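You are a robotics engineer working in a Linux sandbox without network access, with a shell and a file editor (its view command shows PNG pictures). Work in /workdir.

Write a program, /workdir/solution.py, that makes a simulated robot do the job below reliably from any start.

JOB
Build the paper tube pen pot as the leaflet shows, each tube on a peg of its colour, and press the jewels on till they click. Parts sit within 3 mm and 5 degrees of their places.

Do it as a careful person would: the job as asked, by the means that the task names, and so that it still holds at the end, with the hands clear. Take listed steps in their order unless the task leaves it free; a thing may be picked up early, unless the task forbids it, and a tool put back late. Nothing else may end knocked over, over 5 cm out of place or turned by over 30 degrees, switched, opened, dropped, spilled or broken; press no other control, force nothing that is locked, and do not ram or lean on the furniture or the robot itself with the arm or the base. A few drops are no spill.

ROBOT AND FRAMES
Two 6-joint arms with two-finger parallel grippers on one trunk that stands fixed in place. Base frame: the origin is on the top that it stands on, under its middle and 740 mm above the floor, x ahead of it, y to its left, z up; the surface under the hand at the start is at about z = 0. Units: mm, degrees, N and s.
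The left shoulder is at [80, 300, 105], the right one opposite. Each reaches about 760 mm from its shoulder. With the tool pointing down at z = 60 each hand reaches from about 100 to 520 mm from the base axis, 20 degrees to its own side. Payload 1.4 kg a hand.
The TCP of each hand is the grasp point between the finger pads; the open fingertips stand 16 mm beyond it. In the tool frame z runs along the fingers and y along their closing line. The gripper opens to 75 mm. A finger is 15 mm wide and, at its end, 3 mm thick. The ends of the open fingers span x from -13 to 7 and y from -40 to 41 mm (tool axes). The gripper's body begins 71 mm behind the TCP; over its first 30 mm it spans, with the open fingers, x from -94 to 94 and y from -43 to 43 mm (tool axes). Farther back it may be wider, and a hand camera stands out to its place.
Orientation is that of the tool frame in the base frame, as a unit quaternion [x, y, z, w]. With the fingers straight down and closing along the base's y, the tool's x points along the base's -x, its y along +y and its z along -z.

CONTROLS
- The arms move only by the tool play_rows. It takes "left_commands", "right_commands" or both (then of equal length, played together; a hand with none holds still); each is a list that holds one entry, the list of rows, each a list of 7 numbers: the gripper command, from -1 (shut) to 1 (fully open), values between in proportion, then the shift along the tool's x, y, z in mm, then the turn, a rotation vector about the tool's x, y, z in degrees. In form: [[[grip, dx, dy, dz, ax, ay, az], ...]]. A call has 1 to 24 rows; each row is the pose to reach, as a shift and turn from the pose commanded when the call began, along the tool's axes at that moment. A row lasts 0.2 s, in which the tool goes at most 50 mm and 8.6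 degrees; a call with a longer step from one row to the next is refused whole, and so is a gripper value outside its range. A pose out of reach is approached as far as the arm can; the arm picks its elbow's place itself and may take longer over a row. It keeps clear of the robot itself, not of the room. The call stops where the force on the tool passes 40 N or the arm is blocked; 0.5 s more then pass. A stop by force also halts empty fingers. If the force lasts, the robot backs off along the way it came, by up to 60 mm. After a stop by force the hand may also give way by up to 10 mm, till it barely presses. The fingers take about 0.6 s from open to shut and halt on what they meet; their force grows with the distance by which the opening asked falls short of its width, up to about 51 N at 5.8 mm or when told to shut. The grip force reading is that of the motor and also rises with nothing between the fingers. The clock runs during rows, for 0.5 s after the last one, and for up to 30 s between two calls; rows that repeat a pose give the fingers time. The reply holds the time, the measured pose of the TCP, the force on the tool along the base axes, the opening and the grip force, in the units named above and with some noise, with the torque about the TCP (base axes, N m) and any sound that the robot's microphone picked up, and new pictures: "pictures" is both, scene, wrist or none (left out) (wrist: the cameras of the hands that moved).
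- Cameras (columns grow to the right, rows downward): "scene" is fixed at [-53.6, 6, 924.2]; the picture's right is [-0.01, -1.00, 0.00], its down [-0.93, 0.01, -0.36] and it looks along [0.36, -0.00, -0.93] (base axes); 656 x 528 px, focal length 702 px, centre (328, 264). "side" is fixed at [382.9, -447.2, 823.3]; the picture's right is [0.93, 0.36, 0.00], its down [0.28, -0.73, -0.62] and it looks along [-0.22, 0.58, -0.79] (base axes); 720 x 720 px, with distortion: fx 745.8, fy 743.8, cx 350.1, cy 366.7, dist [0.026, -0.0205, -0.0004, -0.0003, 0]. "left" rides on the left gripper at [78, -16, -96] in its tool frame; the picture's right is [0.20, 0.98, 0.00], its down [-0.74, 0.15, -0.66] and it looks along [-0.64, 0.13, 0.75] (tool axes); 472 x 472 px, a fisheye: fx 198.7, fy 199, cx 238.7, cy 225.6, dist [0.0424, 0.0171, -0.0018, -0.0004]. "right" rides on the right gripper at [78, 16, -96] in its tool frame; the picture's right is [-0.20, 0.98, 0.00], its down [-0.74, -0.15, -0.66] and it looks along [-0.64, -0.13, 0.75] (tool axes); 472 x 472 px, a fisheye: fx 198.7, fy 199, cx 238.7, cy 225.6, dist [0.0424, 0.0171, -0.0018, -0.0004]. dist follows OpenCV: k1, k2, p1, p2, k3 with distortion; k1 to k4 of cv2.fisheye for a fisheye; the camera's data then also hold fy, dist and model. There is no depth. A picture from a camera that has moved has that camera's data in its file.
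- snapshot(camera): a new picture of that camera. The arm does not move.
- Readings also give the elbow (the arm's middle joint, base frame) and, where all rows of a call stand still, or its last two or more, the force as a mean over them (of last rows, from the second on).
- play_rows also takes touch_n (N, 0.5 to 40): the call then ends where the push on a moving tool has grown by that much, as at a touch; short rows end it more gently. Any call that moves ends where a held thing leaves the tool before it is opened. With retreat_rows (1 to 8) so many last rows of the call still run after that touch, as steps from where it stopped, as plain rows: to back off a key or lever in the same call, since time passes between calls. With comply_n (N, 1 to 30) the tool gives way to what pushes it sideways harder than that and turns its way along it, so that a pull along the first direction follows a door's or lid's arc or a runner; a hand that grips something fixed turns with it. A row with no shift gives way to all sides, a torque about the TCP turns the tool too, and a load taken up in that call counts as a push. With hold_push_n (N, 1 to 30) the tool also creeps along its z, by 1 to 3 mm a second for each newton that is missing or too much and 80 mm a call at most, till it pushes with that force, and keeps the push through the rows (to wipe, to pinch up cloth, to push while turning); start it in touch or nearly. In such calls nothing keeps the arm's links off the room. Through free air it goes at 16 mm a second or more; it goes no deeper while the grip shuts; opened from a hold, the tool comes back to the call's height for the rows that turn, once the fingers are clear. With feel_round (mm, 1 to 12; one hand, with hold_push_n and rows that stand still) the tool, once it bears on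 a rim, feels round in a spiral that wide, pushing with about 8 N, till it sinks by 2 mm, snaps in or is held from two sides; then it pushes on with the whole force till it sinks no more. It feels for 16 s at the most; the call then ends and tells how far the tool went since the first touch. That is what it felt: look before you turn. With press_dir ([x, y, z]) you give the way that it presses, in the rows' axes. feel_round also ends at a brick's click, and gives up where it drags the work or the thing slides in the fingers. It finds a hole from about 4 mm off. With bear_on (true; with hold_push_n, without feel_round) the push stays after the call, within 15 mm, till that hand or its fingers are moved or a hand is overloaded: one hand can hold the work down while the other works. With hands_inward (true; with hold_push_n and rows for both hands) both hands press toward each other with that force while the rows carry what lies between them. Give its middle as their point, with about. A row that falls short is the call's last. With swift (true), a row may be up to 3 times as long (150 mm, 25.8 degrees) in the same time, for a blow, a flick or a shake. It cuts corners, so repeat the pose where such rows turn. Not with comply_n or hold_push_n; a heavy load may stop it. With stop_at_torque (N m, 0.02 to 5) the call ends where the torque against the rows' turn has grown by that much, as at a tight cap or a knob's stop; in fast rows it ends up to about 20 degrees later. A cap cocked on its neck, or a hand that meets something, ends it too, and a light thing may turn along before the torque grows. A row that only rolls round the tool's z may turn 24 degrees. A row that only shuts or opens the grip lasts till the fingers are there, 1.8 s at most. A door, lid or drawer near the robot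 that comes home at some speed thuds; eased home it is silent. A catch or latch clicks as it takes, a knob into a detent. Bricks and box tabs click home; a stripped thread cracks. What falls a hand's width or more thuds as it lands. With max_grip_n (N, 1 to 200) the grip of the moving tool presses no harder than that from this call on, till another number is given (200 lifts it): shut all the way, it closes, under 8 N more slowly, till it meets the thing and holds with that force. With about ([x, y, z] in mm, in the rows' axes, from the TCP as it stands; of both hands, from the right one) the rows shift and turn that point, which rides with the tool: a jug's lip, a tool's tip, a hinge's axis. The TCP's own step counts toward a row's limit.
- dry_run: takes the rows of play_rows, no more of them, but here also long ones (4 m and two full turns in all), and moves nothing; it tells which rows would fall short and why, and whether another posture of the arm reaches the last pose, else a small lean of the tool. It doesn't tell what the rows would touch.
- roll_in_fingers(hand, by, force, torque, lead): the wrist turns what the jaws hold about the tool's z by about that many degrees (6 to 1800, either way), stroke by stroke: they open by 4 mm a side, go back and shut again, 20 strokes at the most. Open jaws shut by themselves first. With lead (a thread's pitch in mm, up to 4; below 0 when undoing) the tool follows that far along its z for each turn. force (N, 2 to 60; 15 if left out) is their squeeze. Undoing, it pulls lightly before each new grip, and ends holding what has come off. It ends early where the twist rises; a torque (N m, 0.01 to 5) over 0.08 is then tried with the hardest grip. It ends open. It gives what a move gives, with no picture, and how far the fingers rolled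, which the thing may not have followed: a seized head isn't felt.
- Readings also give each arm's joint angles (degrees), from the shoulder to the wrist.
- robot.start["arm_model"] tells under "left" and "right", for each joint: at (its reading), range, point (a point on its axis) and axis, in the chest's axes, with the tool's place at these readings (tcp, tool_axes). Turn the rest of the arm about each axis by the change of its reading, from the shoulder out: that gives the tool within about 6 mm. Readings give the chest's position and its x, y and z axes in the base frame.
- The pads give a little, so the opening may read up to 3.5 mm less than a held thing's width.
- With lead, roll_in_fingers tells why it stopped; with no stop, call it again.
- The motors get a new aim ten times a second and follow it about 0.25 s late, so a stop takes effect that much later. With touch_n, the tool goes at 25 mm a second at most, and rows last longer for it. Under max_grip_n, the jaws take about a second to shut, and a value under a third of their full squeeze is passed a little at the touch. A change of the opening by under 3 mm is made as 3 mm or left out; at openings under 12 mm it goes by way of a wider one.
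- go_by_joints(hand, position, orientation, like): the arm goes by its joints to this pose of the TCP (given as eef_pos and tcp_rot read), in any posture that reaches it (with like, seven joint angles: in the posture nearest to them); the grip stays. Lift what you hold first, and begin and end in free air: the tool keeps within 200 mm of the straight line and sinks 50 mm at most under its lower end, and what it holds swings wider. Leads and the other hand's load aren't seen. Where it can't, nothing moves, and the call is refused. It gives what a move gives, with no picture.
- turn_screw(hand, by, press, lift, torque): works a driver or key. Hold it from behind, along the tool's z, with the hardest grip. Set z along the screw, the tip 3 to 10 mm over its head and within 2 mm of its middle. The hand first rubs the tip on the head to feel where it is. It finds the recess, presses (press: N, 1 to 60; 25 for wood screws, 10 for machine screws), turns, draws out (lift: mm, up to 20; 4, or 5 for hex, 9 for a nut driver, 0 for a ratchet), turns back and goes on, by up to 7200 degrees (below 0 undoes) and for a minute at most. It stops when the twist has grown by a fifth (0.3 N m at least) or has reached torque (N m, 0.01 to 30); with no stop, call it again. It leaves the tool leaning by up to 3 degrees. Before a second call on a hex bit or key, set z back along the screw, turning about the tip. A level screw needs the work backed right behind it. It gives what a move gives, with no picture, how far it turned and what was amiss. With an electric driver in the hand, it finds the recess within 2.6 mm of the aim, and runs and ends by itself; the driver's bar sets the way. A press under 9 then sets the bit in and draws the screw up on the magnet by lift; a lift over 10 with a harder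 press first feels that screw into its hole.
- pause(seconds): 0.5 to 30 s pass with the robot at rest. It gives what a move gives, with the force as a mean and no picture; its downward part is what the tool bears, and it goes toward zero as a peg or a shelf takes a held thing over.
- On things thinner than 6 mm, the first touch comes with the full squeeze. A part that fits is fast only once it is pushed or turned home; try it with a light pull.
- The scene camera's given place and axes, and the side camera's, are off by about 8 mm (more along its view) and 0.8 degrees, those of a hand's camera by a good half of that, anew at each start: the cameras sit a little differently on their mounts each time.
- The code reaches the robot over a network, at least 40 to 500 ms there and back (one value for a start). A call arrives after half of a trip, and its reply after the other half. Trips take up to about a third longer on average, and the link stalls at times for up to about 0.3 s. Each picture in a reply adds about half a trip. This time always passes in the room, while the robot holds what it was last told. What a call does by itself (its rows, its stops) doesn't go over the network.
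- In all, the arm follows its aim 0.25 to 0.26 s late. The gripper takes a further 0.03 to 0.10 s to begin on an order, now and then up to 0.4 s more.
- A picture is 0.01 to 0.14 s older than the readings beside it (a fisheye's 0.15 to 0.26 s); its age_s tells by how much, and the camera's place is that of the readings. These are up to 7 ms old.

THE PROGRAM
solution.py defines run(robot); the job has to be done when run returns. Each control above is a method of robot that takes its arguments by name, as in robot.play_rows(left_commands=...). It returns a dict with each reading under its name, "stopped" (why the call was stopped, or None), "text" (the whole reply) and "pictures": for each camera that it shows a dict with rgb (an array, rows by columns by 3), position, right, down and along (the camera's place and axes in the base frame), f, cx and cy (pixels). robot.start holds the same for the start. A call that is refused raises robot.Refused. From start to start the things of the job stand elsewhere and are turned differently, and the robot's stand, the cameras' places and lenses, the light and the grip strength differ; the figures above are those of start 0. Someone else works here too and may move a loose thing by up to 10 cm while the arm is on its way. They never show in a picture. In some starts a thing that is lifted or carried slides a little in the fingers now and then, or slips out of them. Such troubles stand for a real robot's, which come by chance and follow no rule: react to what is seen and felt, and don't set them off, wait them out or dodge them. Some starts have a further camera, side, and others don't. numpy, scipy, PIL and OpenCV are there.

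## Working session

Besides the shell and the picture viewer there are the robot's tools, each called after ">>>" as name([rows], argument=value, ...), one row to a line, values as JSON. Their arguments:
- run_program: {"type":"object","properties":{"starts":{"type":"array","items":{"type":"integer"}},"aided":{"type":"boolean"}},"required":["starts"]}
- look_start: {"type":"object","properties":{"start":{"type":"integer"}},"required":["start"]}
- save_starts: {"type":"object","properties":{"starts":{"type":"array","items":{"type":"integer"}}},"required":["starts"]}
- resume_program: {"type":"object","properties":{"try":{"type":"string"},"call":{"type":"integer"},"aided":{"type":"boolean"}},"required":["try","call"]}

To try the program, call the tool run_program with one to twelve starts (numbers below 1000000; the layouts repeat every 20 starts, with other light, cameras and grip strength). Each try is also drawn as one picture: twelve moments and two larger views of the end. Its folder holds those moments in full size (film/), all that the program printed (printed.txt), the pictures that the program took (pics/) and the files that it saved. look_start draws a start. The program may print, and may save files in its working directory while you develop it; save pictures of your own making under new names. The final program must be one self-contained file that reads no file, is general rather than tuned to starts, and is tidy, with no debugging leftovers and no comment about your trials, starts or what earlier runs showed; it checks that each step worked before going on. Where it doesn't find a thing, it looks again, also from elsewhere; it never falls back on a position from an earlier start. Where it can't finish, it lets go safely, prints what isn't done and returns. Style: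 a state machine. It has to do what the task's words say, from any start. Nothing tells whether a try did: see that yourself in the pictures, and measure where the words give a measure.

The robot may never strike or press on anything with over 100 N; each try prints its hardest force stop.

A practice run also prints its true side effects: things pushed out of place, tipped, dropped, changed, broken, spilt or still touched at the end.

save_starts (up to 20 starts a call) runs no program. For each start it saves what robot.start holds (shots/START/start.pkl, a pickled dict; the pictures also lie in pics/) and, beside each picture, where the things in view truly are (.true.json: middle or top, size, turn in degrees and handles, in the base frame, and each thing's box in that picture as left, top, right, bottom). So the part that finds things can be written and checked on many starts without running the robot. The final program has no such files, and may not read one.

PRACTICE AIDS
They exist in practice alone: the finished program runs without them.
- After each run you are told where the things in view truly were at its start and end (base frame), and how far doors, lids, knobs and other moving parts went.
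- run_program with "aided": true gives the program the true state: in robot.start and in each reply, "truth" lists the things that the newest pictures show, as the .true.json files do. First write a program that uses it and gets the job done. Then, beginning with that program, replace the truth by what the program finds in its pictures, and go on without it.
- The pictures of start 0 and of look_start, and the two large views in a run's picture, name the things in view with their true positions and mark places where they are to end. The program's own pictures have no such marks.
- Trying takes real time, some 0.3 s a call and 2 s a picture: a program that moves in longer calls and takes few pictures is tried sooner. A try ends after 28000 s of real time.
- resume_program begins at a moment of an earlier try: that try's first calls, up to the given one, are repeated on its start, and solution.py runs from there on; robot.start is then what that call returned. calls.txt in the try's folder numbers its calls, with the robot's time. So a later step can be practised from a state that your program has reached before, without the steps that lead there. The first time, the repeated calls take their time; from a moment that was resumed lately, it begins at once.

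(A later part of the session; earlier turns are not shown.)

View /workdir/v/a.png

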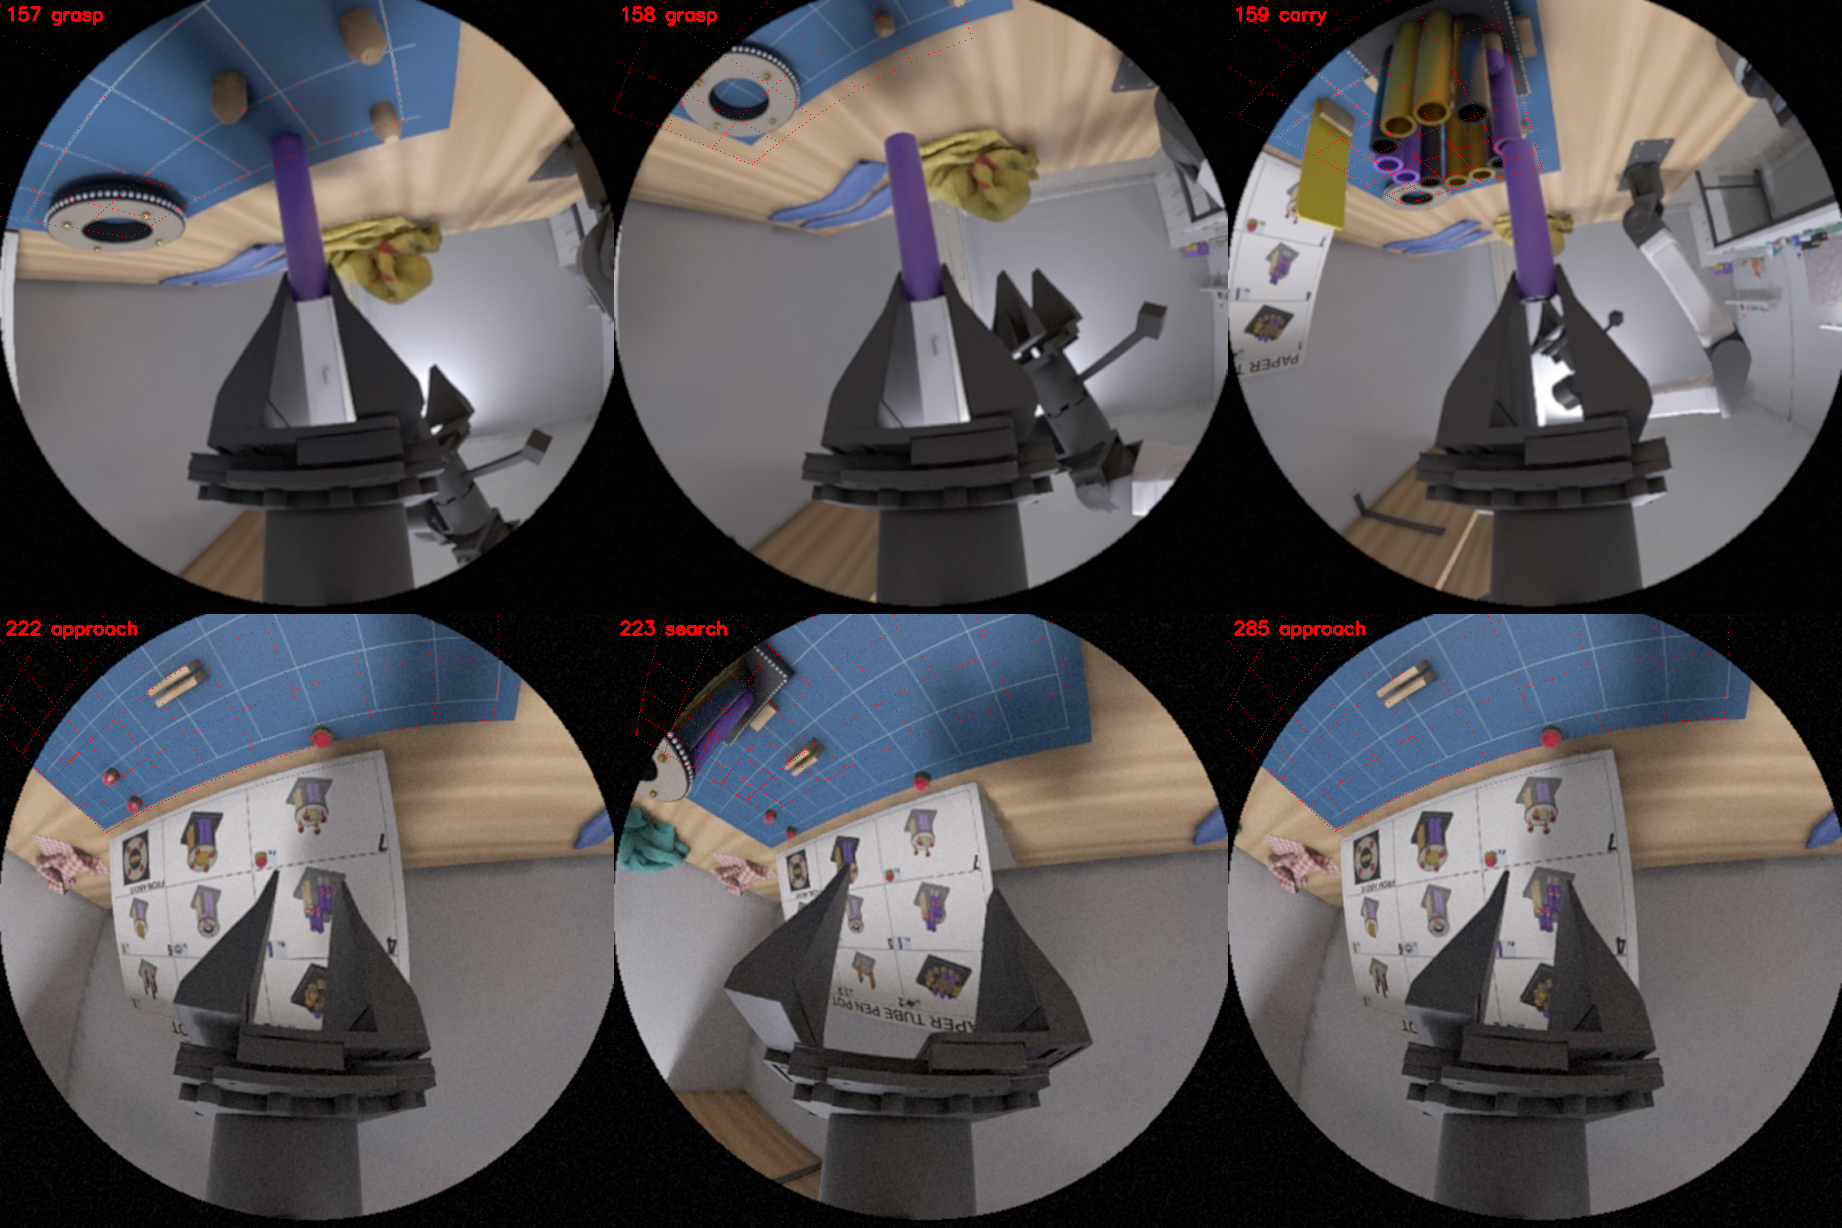

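```bash
cd /workdir && ls && cat build.sh && wc -l p[0-9]_*.py && cat p1_core.py
```

```text
__pycache__
build.sh
dbg.py
dev_solution.py
ex.py
ex2.py
ex3.py
fake.py
fcams.pkl
held.pkl
held_set.py
hs.py
lib0.py
mats.pkl
mont.py
p1_core.py
p2_arm.py
p3_parts.py
p4_space.py
p5_see.py
p6_job.py
p7_old.txt
p7_states.py
pics
pot.py
runs
shots
solution.py
start0
summ.py
t1.py
t10.py
t11.py
t12.py
t13.py
t14.py
t15.py
t16.py
t17.py
t18.py
t19.py
t2.py
t20.py
t21.py
t22.py
t23.py
t24.py
t25.py
t26.py
t27.py
t28.py
t29.py
t3.py
t30.py
t31.py
t4.py
t5.py
t6.py
t7.py
t8.py
t9.py
v
vis0.py
#!/bin/sh
cd /workdir; cat p[0-9]_*.py > pot.py
  382 p1_core.py
  222 p2_arm.py
  176 p3_parts.py
  150 p4_space.py
  306 p5_see.py
   89 p6_job.py
  583 p7_states.py
 1908 total
import copy

import cv2
import numpy as np
from scipy.optimize import least_squares
from scipy.spatial.transform import Rotation

# The kit, in mm, in the mat's frame: origin on the table under the pot's middle,
# u toward the leaflet, v to the left, z up.
MAT_Z = 8.0
MAT_U, MAT_V = (-80.0, 220.0), (-254.0, 254.0)
GRID_U, GRID_V, GRID = (-50.0, 200.0), (-215.0, 235.0), 50.0
BASE_HALF, BASE_Z = 60.0, 22.0
PEARLS, PEARL_Z = 57.4, 23.0
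PEG_RING, PEG_Z, SLOT_Z = 41.0, 58.0, 52.0
TUBE_R, TUBE_BORE, TUBE_LEN = 9.8, 7.6, 90.0
RIM_R, RIM_HOLE, RIM_HIGH, RIM_COLLAR = 50.7, 27.0, 18.0, 8.0
STUD_RING, STUD_R, STUD_HIGH = 40.0, 2.8, 5.0
CARD_HALF, CARD_THICK, CARD_LEN, CARD_CORNER = 25.0, 3.0, 120.0, 3.5
JEWEL_R, JEWEL_COLLAR, JEWEL_TABLE, JEWEL_HIGH = 8.8, 9.0, 4.5, 16.0
LEAFLET_U, LEAFLET_SLOPE = 238.0, 61.0
WALL_U, ELBOW_ROOM, ELBOW_BEND = 420.0, 520.0, 32.0
STIFFNESS = np.array([240.0, 330.0, 330.0, 45.0, 37.0, 17.0])  # N m per radian, joint by joint

COLOURS = ("gold", "black", "purple")
UP = np.array([0.0, 0.0, 1.0])
DOWN = np.diag([-1.0, 1.0, -1.0])

# A finger's sections along the tool's z: (z, x of its flared edge, thickness).
FINGER = np.array([[-54, -92, 27], [-42, -75, 20], [-29, -54, 13], [-13, -32, 6.5], [-4, -21.5, 5], [16, -4.5, 2.5]])
FINGER_FRONT = 7.2
FINGERTIP = np.array([1.0, 0.0, 16.0])
PADS = np.array([[1, 0, 0, 0], [0, 1, 0, 0], [0, 0, 1, 9], [0, 0, 0, 1.0]])
# Outline of the open fingers as the left hand's camera sees it (tool axes).
FINGER_OUTLINE = np.array([
    [[7.5, -50.9, -29.7], [7.4, -44.1, -13.1], [6.7, -39.6, 14.5],
     [5.5, -37.5, 16.0], [-3.4, -37.1, 16.0], [-21.3, -37.2, -3.9]],
    [[-18.5, 37.6, 1.3], [-5.0, 37.6, 16.2], [5.4, 37.5, 16.0],
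     [6.8, 39.4, 14.6], [7.8, 43.2, -13.0], [7.8, 49.5, -28.2]]])


class Trouble(Exception):
    """A step did not work."""


# ---------------------------------------------------------------- geometry

def turn(vector):
    return Rotation.from_rotvec(np.asarray(vector, float), degrees=True).as_matrix()


def turn_of(matrix):
    return Rotation.from_matrix(matrix).as_rotvec(degrees=True)


def pose(place=(0, 0, 0), axes=np.eye(3)):
    """A 4 x 4 pose, or a stack of them."""
    out = np.zeros(np.broadcast_shapes(np.shape(place)[:-1], np.shape(axes)[:-2]) + (4, 4))
    out[..., :3, :3], out[..., :3, 3], out[..., 3, 3] = axes, place, 1
    return out


def inverse(t):
    return np.linalg.inv(t)


def apply(t, points):
    place = t[:3, 3] if t.ndim == 2 else t[..., None, :3, 3]
    return np.asarray(points, float) @ np.swapaxes(t[..., :3, :3], -1, -2) + place


def shifted(t, by):
    return pose(t[..., :3, 3] + by, t[..., :3, :3])


def nudged(t, by):
    """Shift by[:3] and turn by[3:] about the pose's own origin, along the outer axes."""
    return pose(t[:3, 3] + by[..., :3], turn(by[..., 3:]) @ t[:3, :3])


def gap(a, b):
    """The nudge that takes pose a to pose b."""
    return np.r_[b[:3, 3] - a[:3, 3], turn_of(b[:3, :3] @ a[:3, :3].T)]


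def tool_axes(heading, pitch):
    """Fingers down and leaning by pitch toward heading, closing level."""
    return turn(np.multiply.outer(heading, UP)) @ turn(np.multiply.outer(pitch, [0, -1, 0])) @ DOWN


def spun(angles):
    """Poses turned about z by these angles."""
    return pose(axes=turn(np.multiply.outer(angles, UP)))


def grid(*axes):
    return np.stack(np.meshgrid(*axes, indexing="ij"), -1).reshape(-1, len(axes)).astype(float)


def nudges(**steps):
    """All combinations of the listed shifts (x, y, z) and turns (rx, ry, rz)."""
    return grid(*(steps.get(k, [0]) for k in ("x", "y", "z", "rx", "ry", "rz")))


def span(most, step):
    return np.arange(-most, most + step / 2, step)


def length(v):
    return np.linalg.norm(v, axis=-1)


def unit(v):
    return v / (np.linalg.norm(v, axis=-1, keepdims=True) + 1e-12)


def circle(radius, z=0.0, count=24, start=0.0):
    a = np.radians(start) + np.arange(count) * 2 * np.pi / count
    return np.stack([radius * np.cos(a), radius * np.sin(a), np.full(count, z)], -1)


def wrap(angle, period=360.0):
    return (angle + period / 2) % period - period / 2


# ---------------------------------------------------------------- cameras

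def sample(image, pixels):
    pixels = np.asarray(pixels, np.float32)
    flat = pixels.reshape(-1, 2)
    padded = np.vstack([flat, np.zeros((1000 - len(flat) % 1000, 2), np.float32)])
    out = cv2.remap(image, padded.reshape(-1, 1000, 2), None, cv2.INTER_LINEAR)
    out = out.reshape((-1,) + image.shape[2:])[:len(flat)]
    return out.reshape(pixels.shape[:-1] + image.shape[2:])


class View:
    """A picture with its lens and the camera's pose."""

    def __init__(self, picture):
        self.rgb = picture["rgb"].astype(np.float32)
        self.smooth = cv2.GaussianBlur(self.rgb, (0, 0), 0.6)
        self.logs = np.log(self.smooth + 12)
        axes = np.array([picture["right"], picture["down"], picture["along"]], float).T
        self.pose = pose(picture["position"], Rotation.from_matrix(axes).as_matrix())
        self.focal = np.array([picture["f"], picture.get("fy", picture["f"])])
        self.centre = np.array([picture["cx"], picture["cy"]])
        self.dist = np.r_[picture.get("dist", []), np.zeros(5)][:5]
        self.fisheye = picture.get("model") == "fisheye"
        self.tool, self.opening, self.sure = None, 0.0, True

    def at(self, new_pose):
        other = copy.copy(self)
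        other.pose = new_pose
        return other

    @property
    def eye(self):
        return self.pose[:3, 3]

    def _bend(self, x, y):
        k, r2 = self.dist, x * x + y * y
        return (1 + r2 * (k[0] + r2 * (k[1] + r2 * k[4])),
                2 * k[2] * x * y + k[3] * (r2 + 2 * x * x),
                k[2] * (r2 + 2 * y * y) + 2 * k[3] * x * y)

    def _stretch(self, angle):
        k, a2 = self.dist, np.minimum(angle * angle, 2.5)
        return 1 + a2 * (k[0] + a2 * (k[1] + a2 * (k[2] + a2 * k[3])))

    def project(self, points):
        v = (np.asarray(points, float) - self.eye) @ self.pose[:3, :3]
        if self.fisheye:
            r = np.hypot(v[..., 0], v[..., 1]) + 1e-9
            angle = np.arctan2(r, v[..., 2])
            flat = v[..., :2] * (angle * self._stretch(angle) / r)[..., None]
        else:
            x, y = v[..., 0] / v[..., 2], v[..., 1] / v[..., 2]
            gain, dx, dy = self._bend(x, y)
            flat = np.stack([x * gain + dx, y * gain + dy], -1)
        return flat * self.focal + self.centre

    def own_rays(self, pixels):
        flat = (np.asarray(pixels, float) - self.centre) / self.focal
        if self.fisheye:
            angle = r = np.hypot(flat[..., 0], flat[..., 1]) + 1e-9
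            for _ in range(8):
                angle = r / self._stretch(angle)
            return np.concatenate([flat * (np.sin(angle) / r)[..., None], np.cos(angle)[..., None]], -1)
        x, y = flat[..., 0], flat[..., 1]
        for _ in range(6):
            gain, dx, dy = self._bend(x, y)
            x, y = (flat[..., 0] - dx) / gain, (flat[..., 1] - dy) / gain
        return unit(np.stack([x, y, np.ones_like(x)], -1))

    def on_level(self, pixels, z):
        rays = self.own_rays(pixels) @ self.pose[:3, :3].T
        return self.eye + rays * ((z - self.eye[2]) / np.minimum(rays[..., 2], -1e-3))[..., None]

    def shows(self, pixels):
        size = np.array(self.rgb.shape[1::-1])
        inside = ((pixels > 2) & (pixels < size - 3)).all(-1)
        if self.fisheye:
            inside &= np.linalg.norm(pixels - self.centre, axis=-1) < 0.49 * size[0]
        return inside

    def colours(self, points):
        return sample(self.rgb, self.project(points))

    def hand_mask(self):
        """The pixels that the camera's own hand covers."""
        mask = np.zeros(self.rgb.shape[:2], np.uint8)
        if self.tool is not None:
            half = self.opening / 2
            shapes = [[[x, s * (half + y), z] for z, back, thick in pair for x in (back, FINGER_FRONT) for y in (0, thick)]
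                      for pair in zip(FINGER[:-1], FINGER[1:]) for s in (1, -1)]
            for corners in shapes + [grid([-94, 8], np.linspace(-66, 66, 5), [-54, -75, -135])]:
                pixels = self.project(apply(self.tool, corners)).astype(np.int32)
                cv2.fillConvexPoly(mask, cv2.convexHull(pixels), 255)
        return cv2.dilate(mask, np.ones((5, 5), np.uint8))


# ---------------------------------------------------------------- where a camera is, by the mat's grid

def is_mat_blue(c):
    r, g, b = c[..., 0], c[..., 1], c[..., 2]
    return (b > 1.25 * r + 4) & (g > 1.1 * r) & (b > 1.1 * g) & (g - r > 0.25 * (b - r))


def on_open_mat(p, margin=0.0):
    u, v = p[..., 0], p[..., 1]
    return ((u > MAT_U[0] + margin) & (u < MAT_U[1] - margin) & (np.abs(v) < MAT_V[1] - margin)
            & (np.maximum(np.abs(u), np.abs(v)) > BASE_HALF - 3))


def floor_at(p):
    """The height of the mat or the table under these points."""
    u, v = p[..., 0], p[..., 1]
    return MAT_Z * ((u > MAT_U[0]) & (u < MAT_U[1]) & (np.abs(v) < MAT_V[1]))


class GridMarks:
    """The thin light lines on blue in one picture, as rays in the camera's axes."""

    def __init__(self, view):
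        smooth = cv2.GaussianBlur(view.rgb, (0, 0), 0.8)
        light = np.log(cv2.GaussianBlur(view.rgb @ np.float32([0.6, 0.4, 0]), (0, 0), 1.0) + 12)
        d1, d2 = np.float32([[-0.5, 0, 0.5]]), np.float32([[1, -2, 1]])
        gx, gy, xx, yy = (cv2.filter2D(light, -1, k) for k in (d1, d1.T, d2, d2.T))
        xy = cv2.filter2D(gx, -1, d1.T)
        bend = (xx + yy) / 2 - np.hypot((xx - yy) / 2, xy)
        at = np.nonzero(bend < -0.02)
        angle = 0.5 * np.arctan2(-2 * xy[at], (yy - xx)[at])
        normal = np.stack([np.cos(angle), np.sin(angle)], -1)
        step = -((gx[at] * normal[:, 0] + gy[at] * normal[:, 1]) / bend[at])[:, None] * normal
        pixels = np.stack(at[::-1], -1) + step
        a, b, mid = (sample(smooth, pixels + s * normal) for s in (2.7, -2.7, 0))
        good = ((np.abs(step).max(1) < 0.55) & is_mat_blue(a) & is_mat_blue(b)
                & (mid[:, 0] > np.maximum(a[:, 0], b[:, 0]) + 3)
                & (np.abs(np.log((a[:, 2] + 5) / (b[:, 2] + 5))) < 0.2))
        pixels, normal = pixels[good], normal[good]
        self.count = len(pixels)
        self.rays = np.array([view.own_rays(pixels + s) for s in (0, 0.5 * normal, normal[:, ::-1] * [0.5, -0.5])])
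        blue = cv2.erode(is_mat_blue(smooth).astype(np.uint8), np.ones((3, 3), np.uint8))
        self.blue = view.own_rays(np.argwhere(blue[::6, ::6])[:, ::-1] * 6.0)

    @staticmethod
    def hits(places, axes, rays):
        v = rays @ np.swapaxes(axes, 1, 2)
        return v * ((MAT_Z - places[:, 2:3]) / np.minimum(v[..., 2], -0.01))[..., None]

    def settle(self, places, axes, scales, count=None):
        """Pull several guesses of the camera's pose onto the grid; rate each."""
        rays = self.rays[:, np.linspace(0, self.count - 1, min(count or self.count, self.count)).astype(int)]
        prior = np.diag([15.0 ** -2] * 3 + [5.0 ** -2] * 3)
        x = np.zeros((len(places), 6))
        for scale in scales:
            p, r = places + x[:, :3], turn(x[:, 3:]) @ axes
            v, across, along = (self.hits(p, r, k) for k in rays)
            across, along, spot = 2 * (across - v), 2 * (along - v), p[:, None] + v
            runs_u = np.abs(along[..., 0]) > np.abs(along[..., 1])
            value, step_a, step_b, reach = (np.where(runs_u, k[..., 1], k[..., 0]) for k in (spot, across, along, v))
            first, last = (np.where(runs_u, GRID_V[i], GRID_U[i]) for i in (0, 1))
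            line = np.clip(first + np.round((value - first) / GRID) * GRID, first, last)
            per_pixel = np.hypot(step_a, step_b) + 1e-6
            miss = (value - line) / per_pixel
            slope = np.stack([~runs_u, runs_u, -reach / v[..., 2]], -1)
            jac = np.concatenate([slope, np.radians(np.cross(v, slope))], -1) / per_pixel[..., None]
            usable = on_open_mat(spot, 13) & (np.abs(step_b) < 0.45 * np.hypot(along[..., 0], along[..., 1]))
            weighted = np.swapaxes(jac * (4 * usable / (1 + (miss / scale) ** 2) ** 2)[..., None], 1, 2)
            info = weighted @ jac + prior
            x = x - np.linalg.solve(info, weighted @ miss[..., None] + (x @ prior)[..., None])[..., 0]
        p, r = places + x[:, :3], turn(x[:, 3:]) @ axes
        return p, r, (usable & (np.abs(miss) < 0.8)).mean(1), info

    def blue_share(self, places, axes):
        return on_open_mat(places[:, None] + self.hits(places, axes, self.blue), -4).mean(1)

    def best(self, places, axes, handicap=None, least=0.55):
        """(pose, covariance) of the guess that fits best, or None."""
        if self.count < 80:
            return None
        p, r, share, _ = self.settle(places, axes, (6, 6, 4, 3, 2, 1.2, 0.8), 250)
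        k = np.argmax(share + self.blue_share(p, r) - (handicap(p, r) if handicap else 0))
        p, r, share, info = self.settle(p[k:k + 1], r[k:k + 1], (1.5, 1, 0.7, 0.6, 0.6))
        if share[0] < least or share[0] * self.count < 70:
            return None
        return pose(p[0], r[0]), np.linalg.inv(info[0])


def find_mat(view):
    """The mat's pose in the base frame and the fixed camera's pose over the mat; None if it isn't seen."""
    marks = GridMarks(view)
    if marks.count < 150:
        return None
    spots = view.eye + marks.hits(view.eye[None], view.pose[None, :3, :3], marks.rays[0])[0]
    turns = turn(np.arange(0, 360, 0.5)[:, None] * UP)
    waves = np.array([np.exp(2j * np.pi * (spots @ r)[:, :2] / GRID).sum(0) for r in turns])
    guesses = []
    for k in np.abs(waves[:180]).sum(1).argmax() + np.arange(0, 720, 180):
        zero = np.angle(waves[k]) * GRID / (2 * np.pi) - [GRID_U[0], GRID_V[0]]
        cells = np.round((np.median(spots @ turns[k], 0)[:2] - zero) / GRID) + grid(span(5, 1), span(5, 1))
        guesses += [pose(turns[k] @ [u, v, 0], turns[k]) for u, v in zero + GRID * cells]
    eyes = np.array([inverse(g) @ view.pose for g in guesses])
    eyes = eyes[np.argsort(-marks.blue_share(eyes[:, :3, 3], eyes[:, :3, :3]))[:12]]
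    found = marks.best(eyes[:, :3, 3], eyes[:, :3, :3], least=0.4)
    if found is None:
        return None
    mat = view.pose @ inverse(found[0])
    level = turn([0, 0, np.degrees(np.arctan2(mat[1, 0], mat[0, 0]))])
    return pose((view.eye - level @ found[0][:3, 3]) * [1, 1, 0], level), found[0]


def locate(view, pivot, wide):
    """The camera's true pose near view.pose, which is mostly wrong by a turn about pivot."""
    angles = np.array([-6, -3, 0, 3, 6.0]) if wide else np.array([-1.5, 0, 1.5])
    turns = turn(grid(angles, angles, angles))
    places, axes = pivot + turns @ (view.eye - pivot), turns @ view.pose[:3, :3]
    own_pivot = apply(inverse(view.pose), pivot)
    marks = GridMarks(view)

    def handicap(p, r):
        return (np.linalg.norm(p + r @ own_pivot - pivot, axis=1) / (250.0 if wide else 60.0)) ** 2

    found = marks.best(places, axes, handicap)
    if found is not None and wide:
        steps = np.array([[u, v, 0] for u in (0, -GRID, GRID) for v in (0, -GRID, GRID)])
        found = marks.best(found[0][:3, 3] + steps, np.tile(found[0][:3, :3], (9, 1, 1)), handicap)
    return found


def fit_mount(view, mirror):
    """The hand camera's true pose on the tool, from the open fingers' outline in view."""
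    spots, runs = [], []
    for finger in FINGER_OUTLINE * [1, mirror, 1]:
        for a, b in zip(finger[:-1], finger[1:]):
            count = int(np.clip(np.linalg.norm(b - a) / 1.5, 3, 10))
            spots.append(a + (np.arange(count)[:, None] + 0.5) / count * (b - a))
            runs.append(np.tile(unit(b - a), (count, 1)))
    spots, runs = np.vstack(spots), np.vstack(runs)
    normal = mirror * unit(view.project(spots + 0.1 * runs) - view.project(spots))[:, ::-1] * [1, -1]
    light = cv2.GaussianBlur(view.rgb.max(2), (0, 0), 0.6)
    logs = np.log(light + 10)
    wide = np.arange(-12, 12.1, 1.0)
    tries = grid(wide, wide, np.arange(-15, 15.1, 3)) @ view.pose[:3, :3].T
    pixels = view.project(spots[None] - tries[:, None])
    rating = np.clip(sample(logs, pixels + 1.5 * normal) - sample(logs, pixels - 1.5 * normal), -0.3, 0.5).mean(1)
    x = np.r_[tries[np.argmax(rating)], 0, 0, 0]
    steps = np.arange(-2.5, 2.51, 0.25)
    for _ in range(3):
        pixels = view.at(nudged(view.pose, x)).project(spots)
        profile = sample(light, pixels[:, None] + steps[:, None] * normal[:, None])
        rise = np.maximum(np.diff(profile, axis=1), 0) ** 2
        edge = pixels + ((rise * (steps[1:] - 0.125)).sum(1) / (rise.sum(1) + 1e-6))[:, None] * normal
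        weight = np.clip((profile[:, -1] - profile[:, 0]) / 25, 0, 1)

        def misses(y):
            off = ((view.at(nudged(view.pose, y)).project(spots) - edge) * normal).sum(1)
            return np.r_[weight * off / 0.3, y[:3] / 20, y[3:] / 0.2]

        x = least_squares(misses, x, loss="cauchy").x
    return nudged(view.pose, x), rating.max()
```

```bash
cd /workdir && cat p2_arm.py
```

```text
# ---------------------------------------------------------------- arms

class Chain:
    """An arm's links, from the robot's arm model, in the base frame."""

    def __init__(self, model, chest):
        used = [i for i, (low, high) in enumerate(model["range"]) if high > low]
        self.range = np.array(model["range"], float)[used]
        self.range[2, 0] = max(self.range[2, 0], ELBOW_BEND)
        self.at = np.array(model["at"], float)[used]
        self.points = np.array(model["point"], float)[used] + chest
        self.axes = unit(np.array(model["axis"], float)[used])
        self.tool = pose(np.array(model["tcp"]) + chest,
                         Rotation.from_matrix(np.array(model["tool_axes"]).T).as_matrix())
        self.square = np.array([0, 0, 90, 90, 90, 0.0])
        tool, p, a = self.forward(self.square)
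        self.foot = p[0]
        self.signs = np.sign([a[0, 2], a[1, 1], a[2, 1], a[3, 1], a[4, 0], a[5, 2]])
        wrist = np.array([p[5, 0], p[5, 1], p[4, 2]])
        self.wrist = apply(inverse(tool), wrist)
        self.shoulder, self.upper, self.fore, self.neck = (
            complex(d[0], d[2]) for d in (p[1] - p[0], p[2] - p[1], p[3] - p[2], wrist - p[3]))

    def forward(self, joints):
        """Tool pose, and a point and the axis of each joint."""
        t, points, axes = np.eye(4), [], []
        for point, axis, angle in zip(self.points, self.axes, joints - self.at):
            points.append(apply(t, point))
            axes.append(t[:3, :3] @ axis)
            r = cv2.Rodrigues(axis * np.radians(angle))[0]
            t = t @ pose(point - r @ point, r)
        return t @ self.tool, np.array(points), np.array(axes)

    def solve(self, tools):
        """For tool poses: the joint angles (the elbow straight if too far), and the points that the arm's links run through."""
        wrist = tools[:, :3, 3] + tools[:, :3, :3] @ self.wrist
        d = wrist - self.foot
        swing = np.arctan2(d[:, 1], d[:, 0])
        own = turn(np.degrees(-swing)[:, None] * UP) @ tools[:, :3, :3] @ DOWN
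        pitch = np.arctan2(own[:, 0, 2], own[:, 2, 2])
        lean = -np.arcsin(np.clip(own[:, 1, 2], -1, 1))
        roll = np.arctan2(own[:, 1, 0], own[:, 1, 1])
        end = np.hypot(d[:, 0], d[:, 1]) + 1j * d[:, 2] - self.neck * np.exp(-1j * pitch)
        span = end - self.shoulder
        cosine = (abs(span) ** 2 + abs(self.upper) ** 2 - abs(self.fore) ** 2) / (2 * abs(span) * abs(self.upper))
        upper = abs(self.upper) * np.exp(1j * (np.angle(span) + np.arccos(np.clip(cosine, -1, 1))))
        first, second = -np.angle(upper / self.upper), -np.angle((span - upper) / self.fore)
        turns = np.stack([swing, first, second - first, pitch - second, lean, roll], -1)
        joints = self.square + self.signs * np.degrees(turns)
        centre = np.hypot(d[:, 0], d[:, 1]) + 1j * d[:, 2]
        flat = np.stack([0 * end - 40j, 0 * end + self.shoulder, self.shoulder + upper, end, centre,
                         centre + 60 * np.exp(-1j * pitch)], 1)
        return joints, self.foot + np.stack([flat.real * np.cos(swing)[:, None], flat.real * np.sin(swing)[:, None],
                                             flat.imag], -1)

    def give(self, tool):
        """How far the soft joints' aim has to lie beyond this pose for each newton that the tool presses down."""
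        _, points, axes = self.forward(self.solve(tool[None])[0][0])
        levers = np.cross(axes, tool[:3, 3] - points)
        angles = -levers[:, 2] / 1000 / STIFFNESS
        return np.r_[angles @ levers, np.degrees(angles @ axes)]

    def room(self, joints):
        """Degrees to the nearest joint limit."""
        return np.minimum(joints - self.range[:, 0], self.range[:, 1] - joints).min(-1)


class Drift:
    """How the tool's true pose departs from the read one, learnt from the hand's pictures."""

    SPREAD = np.r_[[1.5] * 6, [0.4] * 3, [2.0] * 3, [2.0] * 3, [10.0] * 3, [0.8] * 3]
    LOCAL = np.diag([0.8 ** 2] * 3 + [0.15 ** 2] * 3)
    PLAY = np.diag([0.5 ** 2] * 3 + [0.1 ** 2] * 3)
    GUESS = np.diag([1.5 ** 2] * 3 + [0.4 ** 2] * 3)

    def __init__(self, chain):
        self.chain, self.seen, self.weights = chain, [], None

    def _terms(self, read):
        joints = self.chain.solve(read[None])[0][0]
        _, points, axes = self.chain.forward(joints)
        place, r, eye, none = read[:3, 3], read[:3, :3], np.eye(3), np.zeros((3, 3))
        by_joint = np.hstack([np.radians(np.cross(axes, place - points)), axes])
        sag = by_joint[1:4] * np.linalg.norm((place - points[1:4])[:, :2], axis=1)[:, None] / 200
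        columns = np.vstack([by_joint, sag, np.hstack([r.T, none]), np.hstack([none, r.T]), np.hstack([eye, none]),
                             np.hstack([np.radians(np.cross(eye, place - [280, 0, 0])), eye])])
        return columns.T * self.SPREAD, joints

    def _link(self, terms, joints):
        near = np.exp(-(((joints[:, None] - self.joints[None]) / 18.0) ** 2).sum(-1) / 2)
        return terms @ self.terms.T + np.kron(near, self.LOCAL)

    def learn(self, read, true, doubt):
        self.seen = self.seen[-39:] + [(*self._terms(read), gap(read, true), doubt + self.PLAY)]
        self.terms = np.vstack([s[0] for s in self.seen])
        self.joints = np.array([s[1] for s in self.seen])
        link = self._link(self.terms, self.joints)
        for i, s in enumerate(self.seen):
            link[6 * i:6 * i + 6, 6 * i:6 * i + 6] += s[3]
        self.weights = np.linalg.solve(link, np.concatenate([s[2] for s in self.seen]))

    def error(self, read):
        if self.weights is None:
            return np.zeros(6)
        terms, joints = self._terms(read)
        return self._link(terms, joints[None]) @ self.weights

    def true_of(self, read):
        return nudged(read, self.error(read))

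    def read_of(self, true):
        read = true
        for _ in range(3):
            read = nudged(true, -self.error(read))
        return read


class Arm:
    """One arm, moved by true tool poses in the mat's frame."""

    def __init__(self, robot, name, mat):
        self.robot, self.name, self.mat = robot, name, mat
        self.side = 1 if name == "left" else -1
        self.chain = Chain(robot.start["arm_model"][name], np.array(robot.start["chest position"]))
        self.drift = Drift(self.chain)
        self.foot = apply(inverse(mat), self.chain.foot)
        self.ahead = -np.degrees(np.arctan2(mat[1, 0], mat[0, 0]))
        self.reply, self.unseen, self.clicked = robot.start, None, False
        self.grip = 1.0
        self.given_mount = self.mount = inverse(self.read) @ View(robot.start["pictures"][name]).pose
        self.tool = inverse(mat) @ self.read

    def reading(self, what):
        return self.reply[f"{self.name}_{what}"]

    @property
    def read(self):
        return pose(self.reading("eef_pos"), Rotation.from_quat(self.reading("tcp_rot")).as_matrix())

    @property
    def opening(self):
        return self.reading("opening")

    def posture(self, tools):
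        """For true tool poses: degrees to the nearest joint limit, the roll, and the links' points."""
        joints, links = self.chain.solve(self.mat @ tools)
        read, true = self.chain.solve(np.array([self.read, self.mat @ self.tool]))[0]
        joints += np.clip(read - true, -7, 7)
        return self.chain.room(joints), joints[:, 5], apply(inverse(self.mat), links)

    def play(self, goals, opening=None, speed=35.0, rest=1, look=True, slack=9.0, **options):
        """Run through goals (poses as read); returns why it ended early, if it did."""
        if opening is not None:
            self.grip = float(np.clip(opening / 37.5 - 1, -1, 1))
        stations, last = [], self.read
        for goal in goals:
            d = gap(last, goal)
            count = int(max(1, np.ceil(length(d[:3]) / speed), np.ceil(length(d[3:]) / 7)))
            stations += [nudged(last, d * k / count) for k in range(1, count + 1)]
            last = goal
        stations += [last] * rest
        why, command = None, self.read
        while stations and not why:
            now, stations = stations[:24], stations[24:]
            steps = inverse(command) @ np.array(now)
            rows = [[self.grip, *map(float, t[:3, 3]), *map(float, turn_of(t[:3, :3]))] for t in steps]
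            self.reply = self.robot.play_rows(**{f"{self.name}_commands": [rows]}, **options,
                                              pictures="wrist" if look and not stations else "none")
            self.unseen = self.reply.get("pictures", {}).get(self.name)
            command, why = now[-1], self.reply["stopped"]
            self.clicked |= any(sound in str(self.reply.get("heard")) for sound in ("snap", "click"))
            if not why and length(gap(command, self.read)[:3]) > slack:
                why = "the arm fell short"
        self.tool = inverse(self.mat) @ self.drift.true_of(self.read)
        return why

    def go(self, tools, **options):
        """Move through true poses, beginning from where the tool is now known to be."""
        odd = gap(self.drift.read_of(self.mat @ self.tool), self.read)
        fades = [np.exp(-length(t[:3, 3] - self.tool[:3, 3]) / 60) for t in tools]
        return self.play([nudged(self.drift.read_of(self.mat @ t), odd * k) for t, k in zip(tools, fades)], **options)

    def picture(self):
        """The picture that came with the last move, or a new one."""
        picture, self.unseen = self.unseen, None
        return View(picture or self.robot.snapshot(camera=self.name)["pictures"][self.name])

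    def calibrate(self, views):
        """Find the camera's place on the tool in pictures of the open fingers."""
        mean = views[0].at(self.given_mount)
        mean.rgb = np.mean([v.rgb for v in views], 0)
        mount, rating = fit_mount(mean, self.side)
        if rating > 0.25:
            self.mount = mount
        return rating > 0.25

    def see(self, view=None):
        """A picture of the hand's camera, posed by the mat's grid, which also corrects self.tool."""
        view = view or self.picture()
        read = view.pose @ inverse(self.given_mount)
        tool = guess = inverse(self.mat) @ self.drift.true_of(read)
        view = view.at(guess @ self.mount)
        trained = len(self.drift.seen) > 2
        found = locate(view, guess[:3, 3], wide=not trained)
        if found is not None:
            tool = found[0] @ inverse(self.mount)
            lever = np.eye(6)
            lever[:3, 3:] = np.radians(np.cross(np.eye(3), tool[:3, 3] - found[0][:3, 3])).T
            carry = np.kron(np.eye(2), self.mat[:3, :3]) @ lever
            doubt = 2 * carry @ found[1] @ carry.T
            if trained and length(gap(guess, tool)[:3]) > 15:
                tool, found = guess, None
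            else:
                self.drift.learn(read, self.mat @ tool, doubt)
                trust = np.linalg.solve(2 * lever @ found[1] @ lever.T + Drift.GUESS, gap(guess, tool))
                tool = nudged(guess, Drift.GUESS @ trust) if trained else tool
        self.tool = tool
        view = view.at(tool @ self.mount)
        view.tool, view.opening, view.sure = tool, self.opening, found is not None
        return view
```

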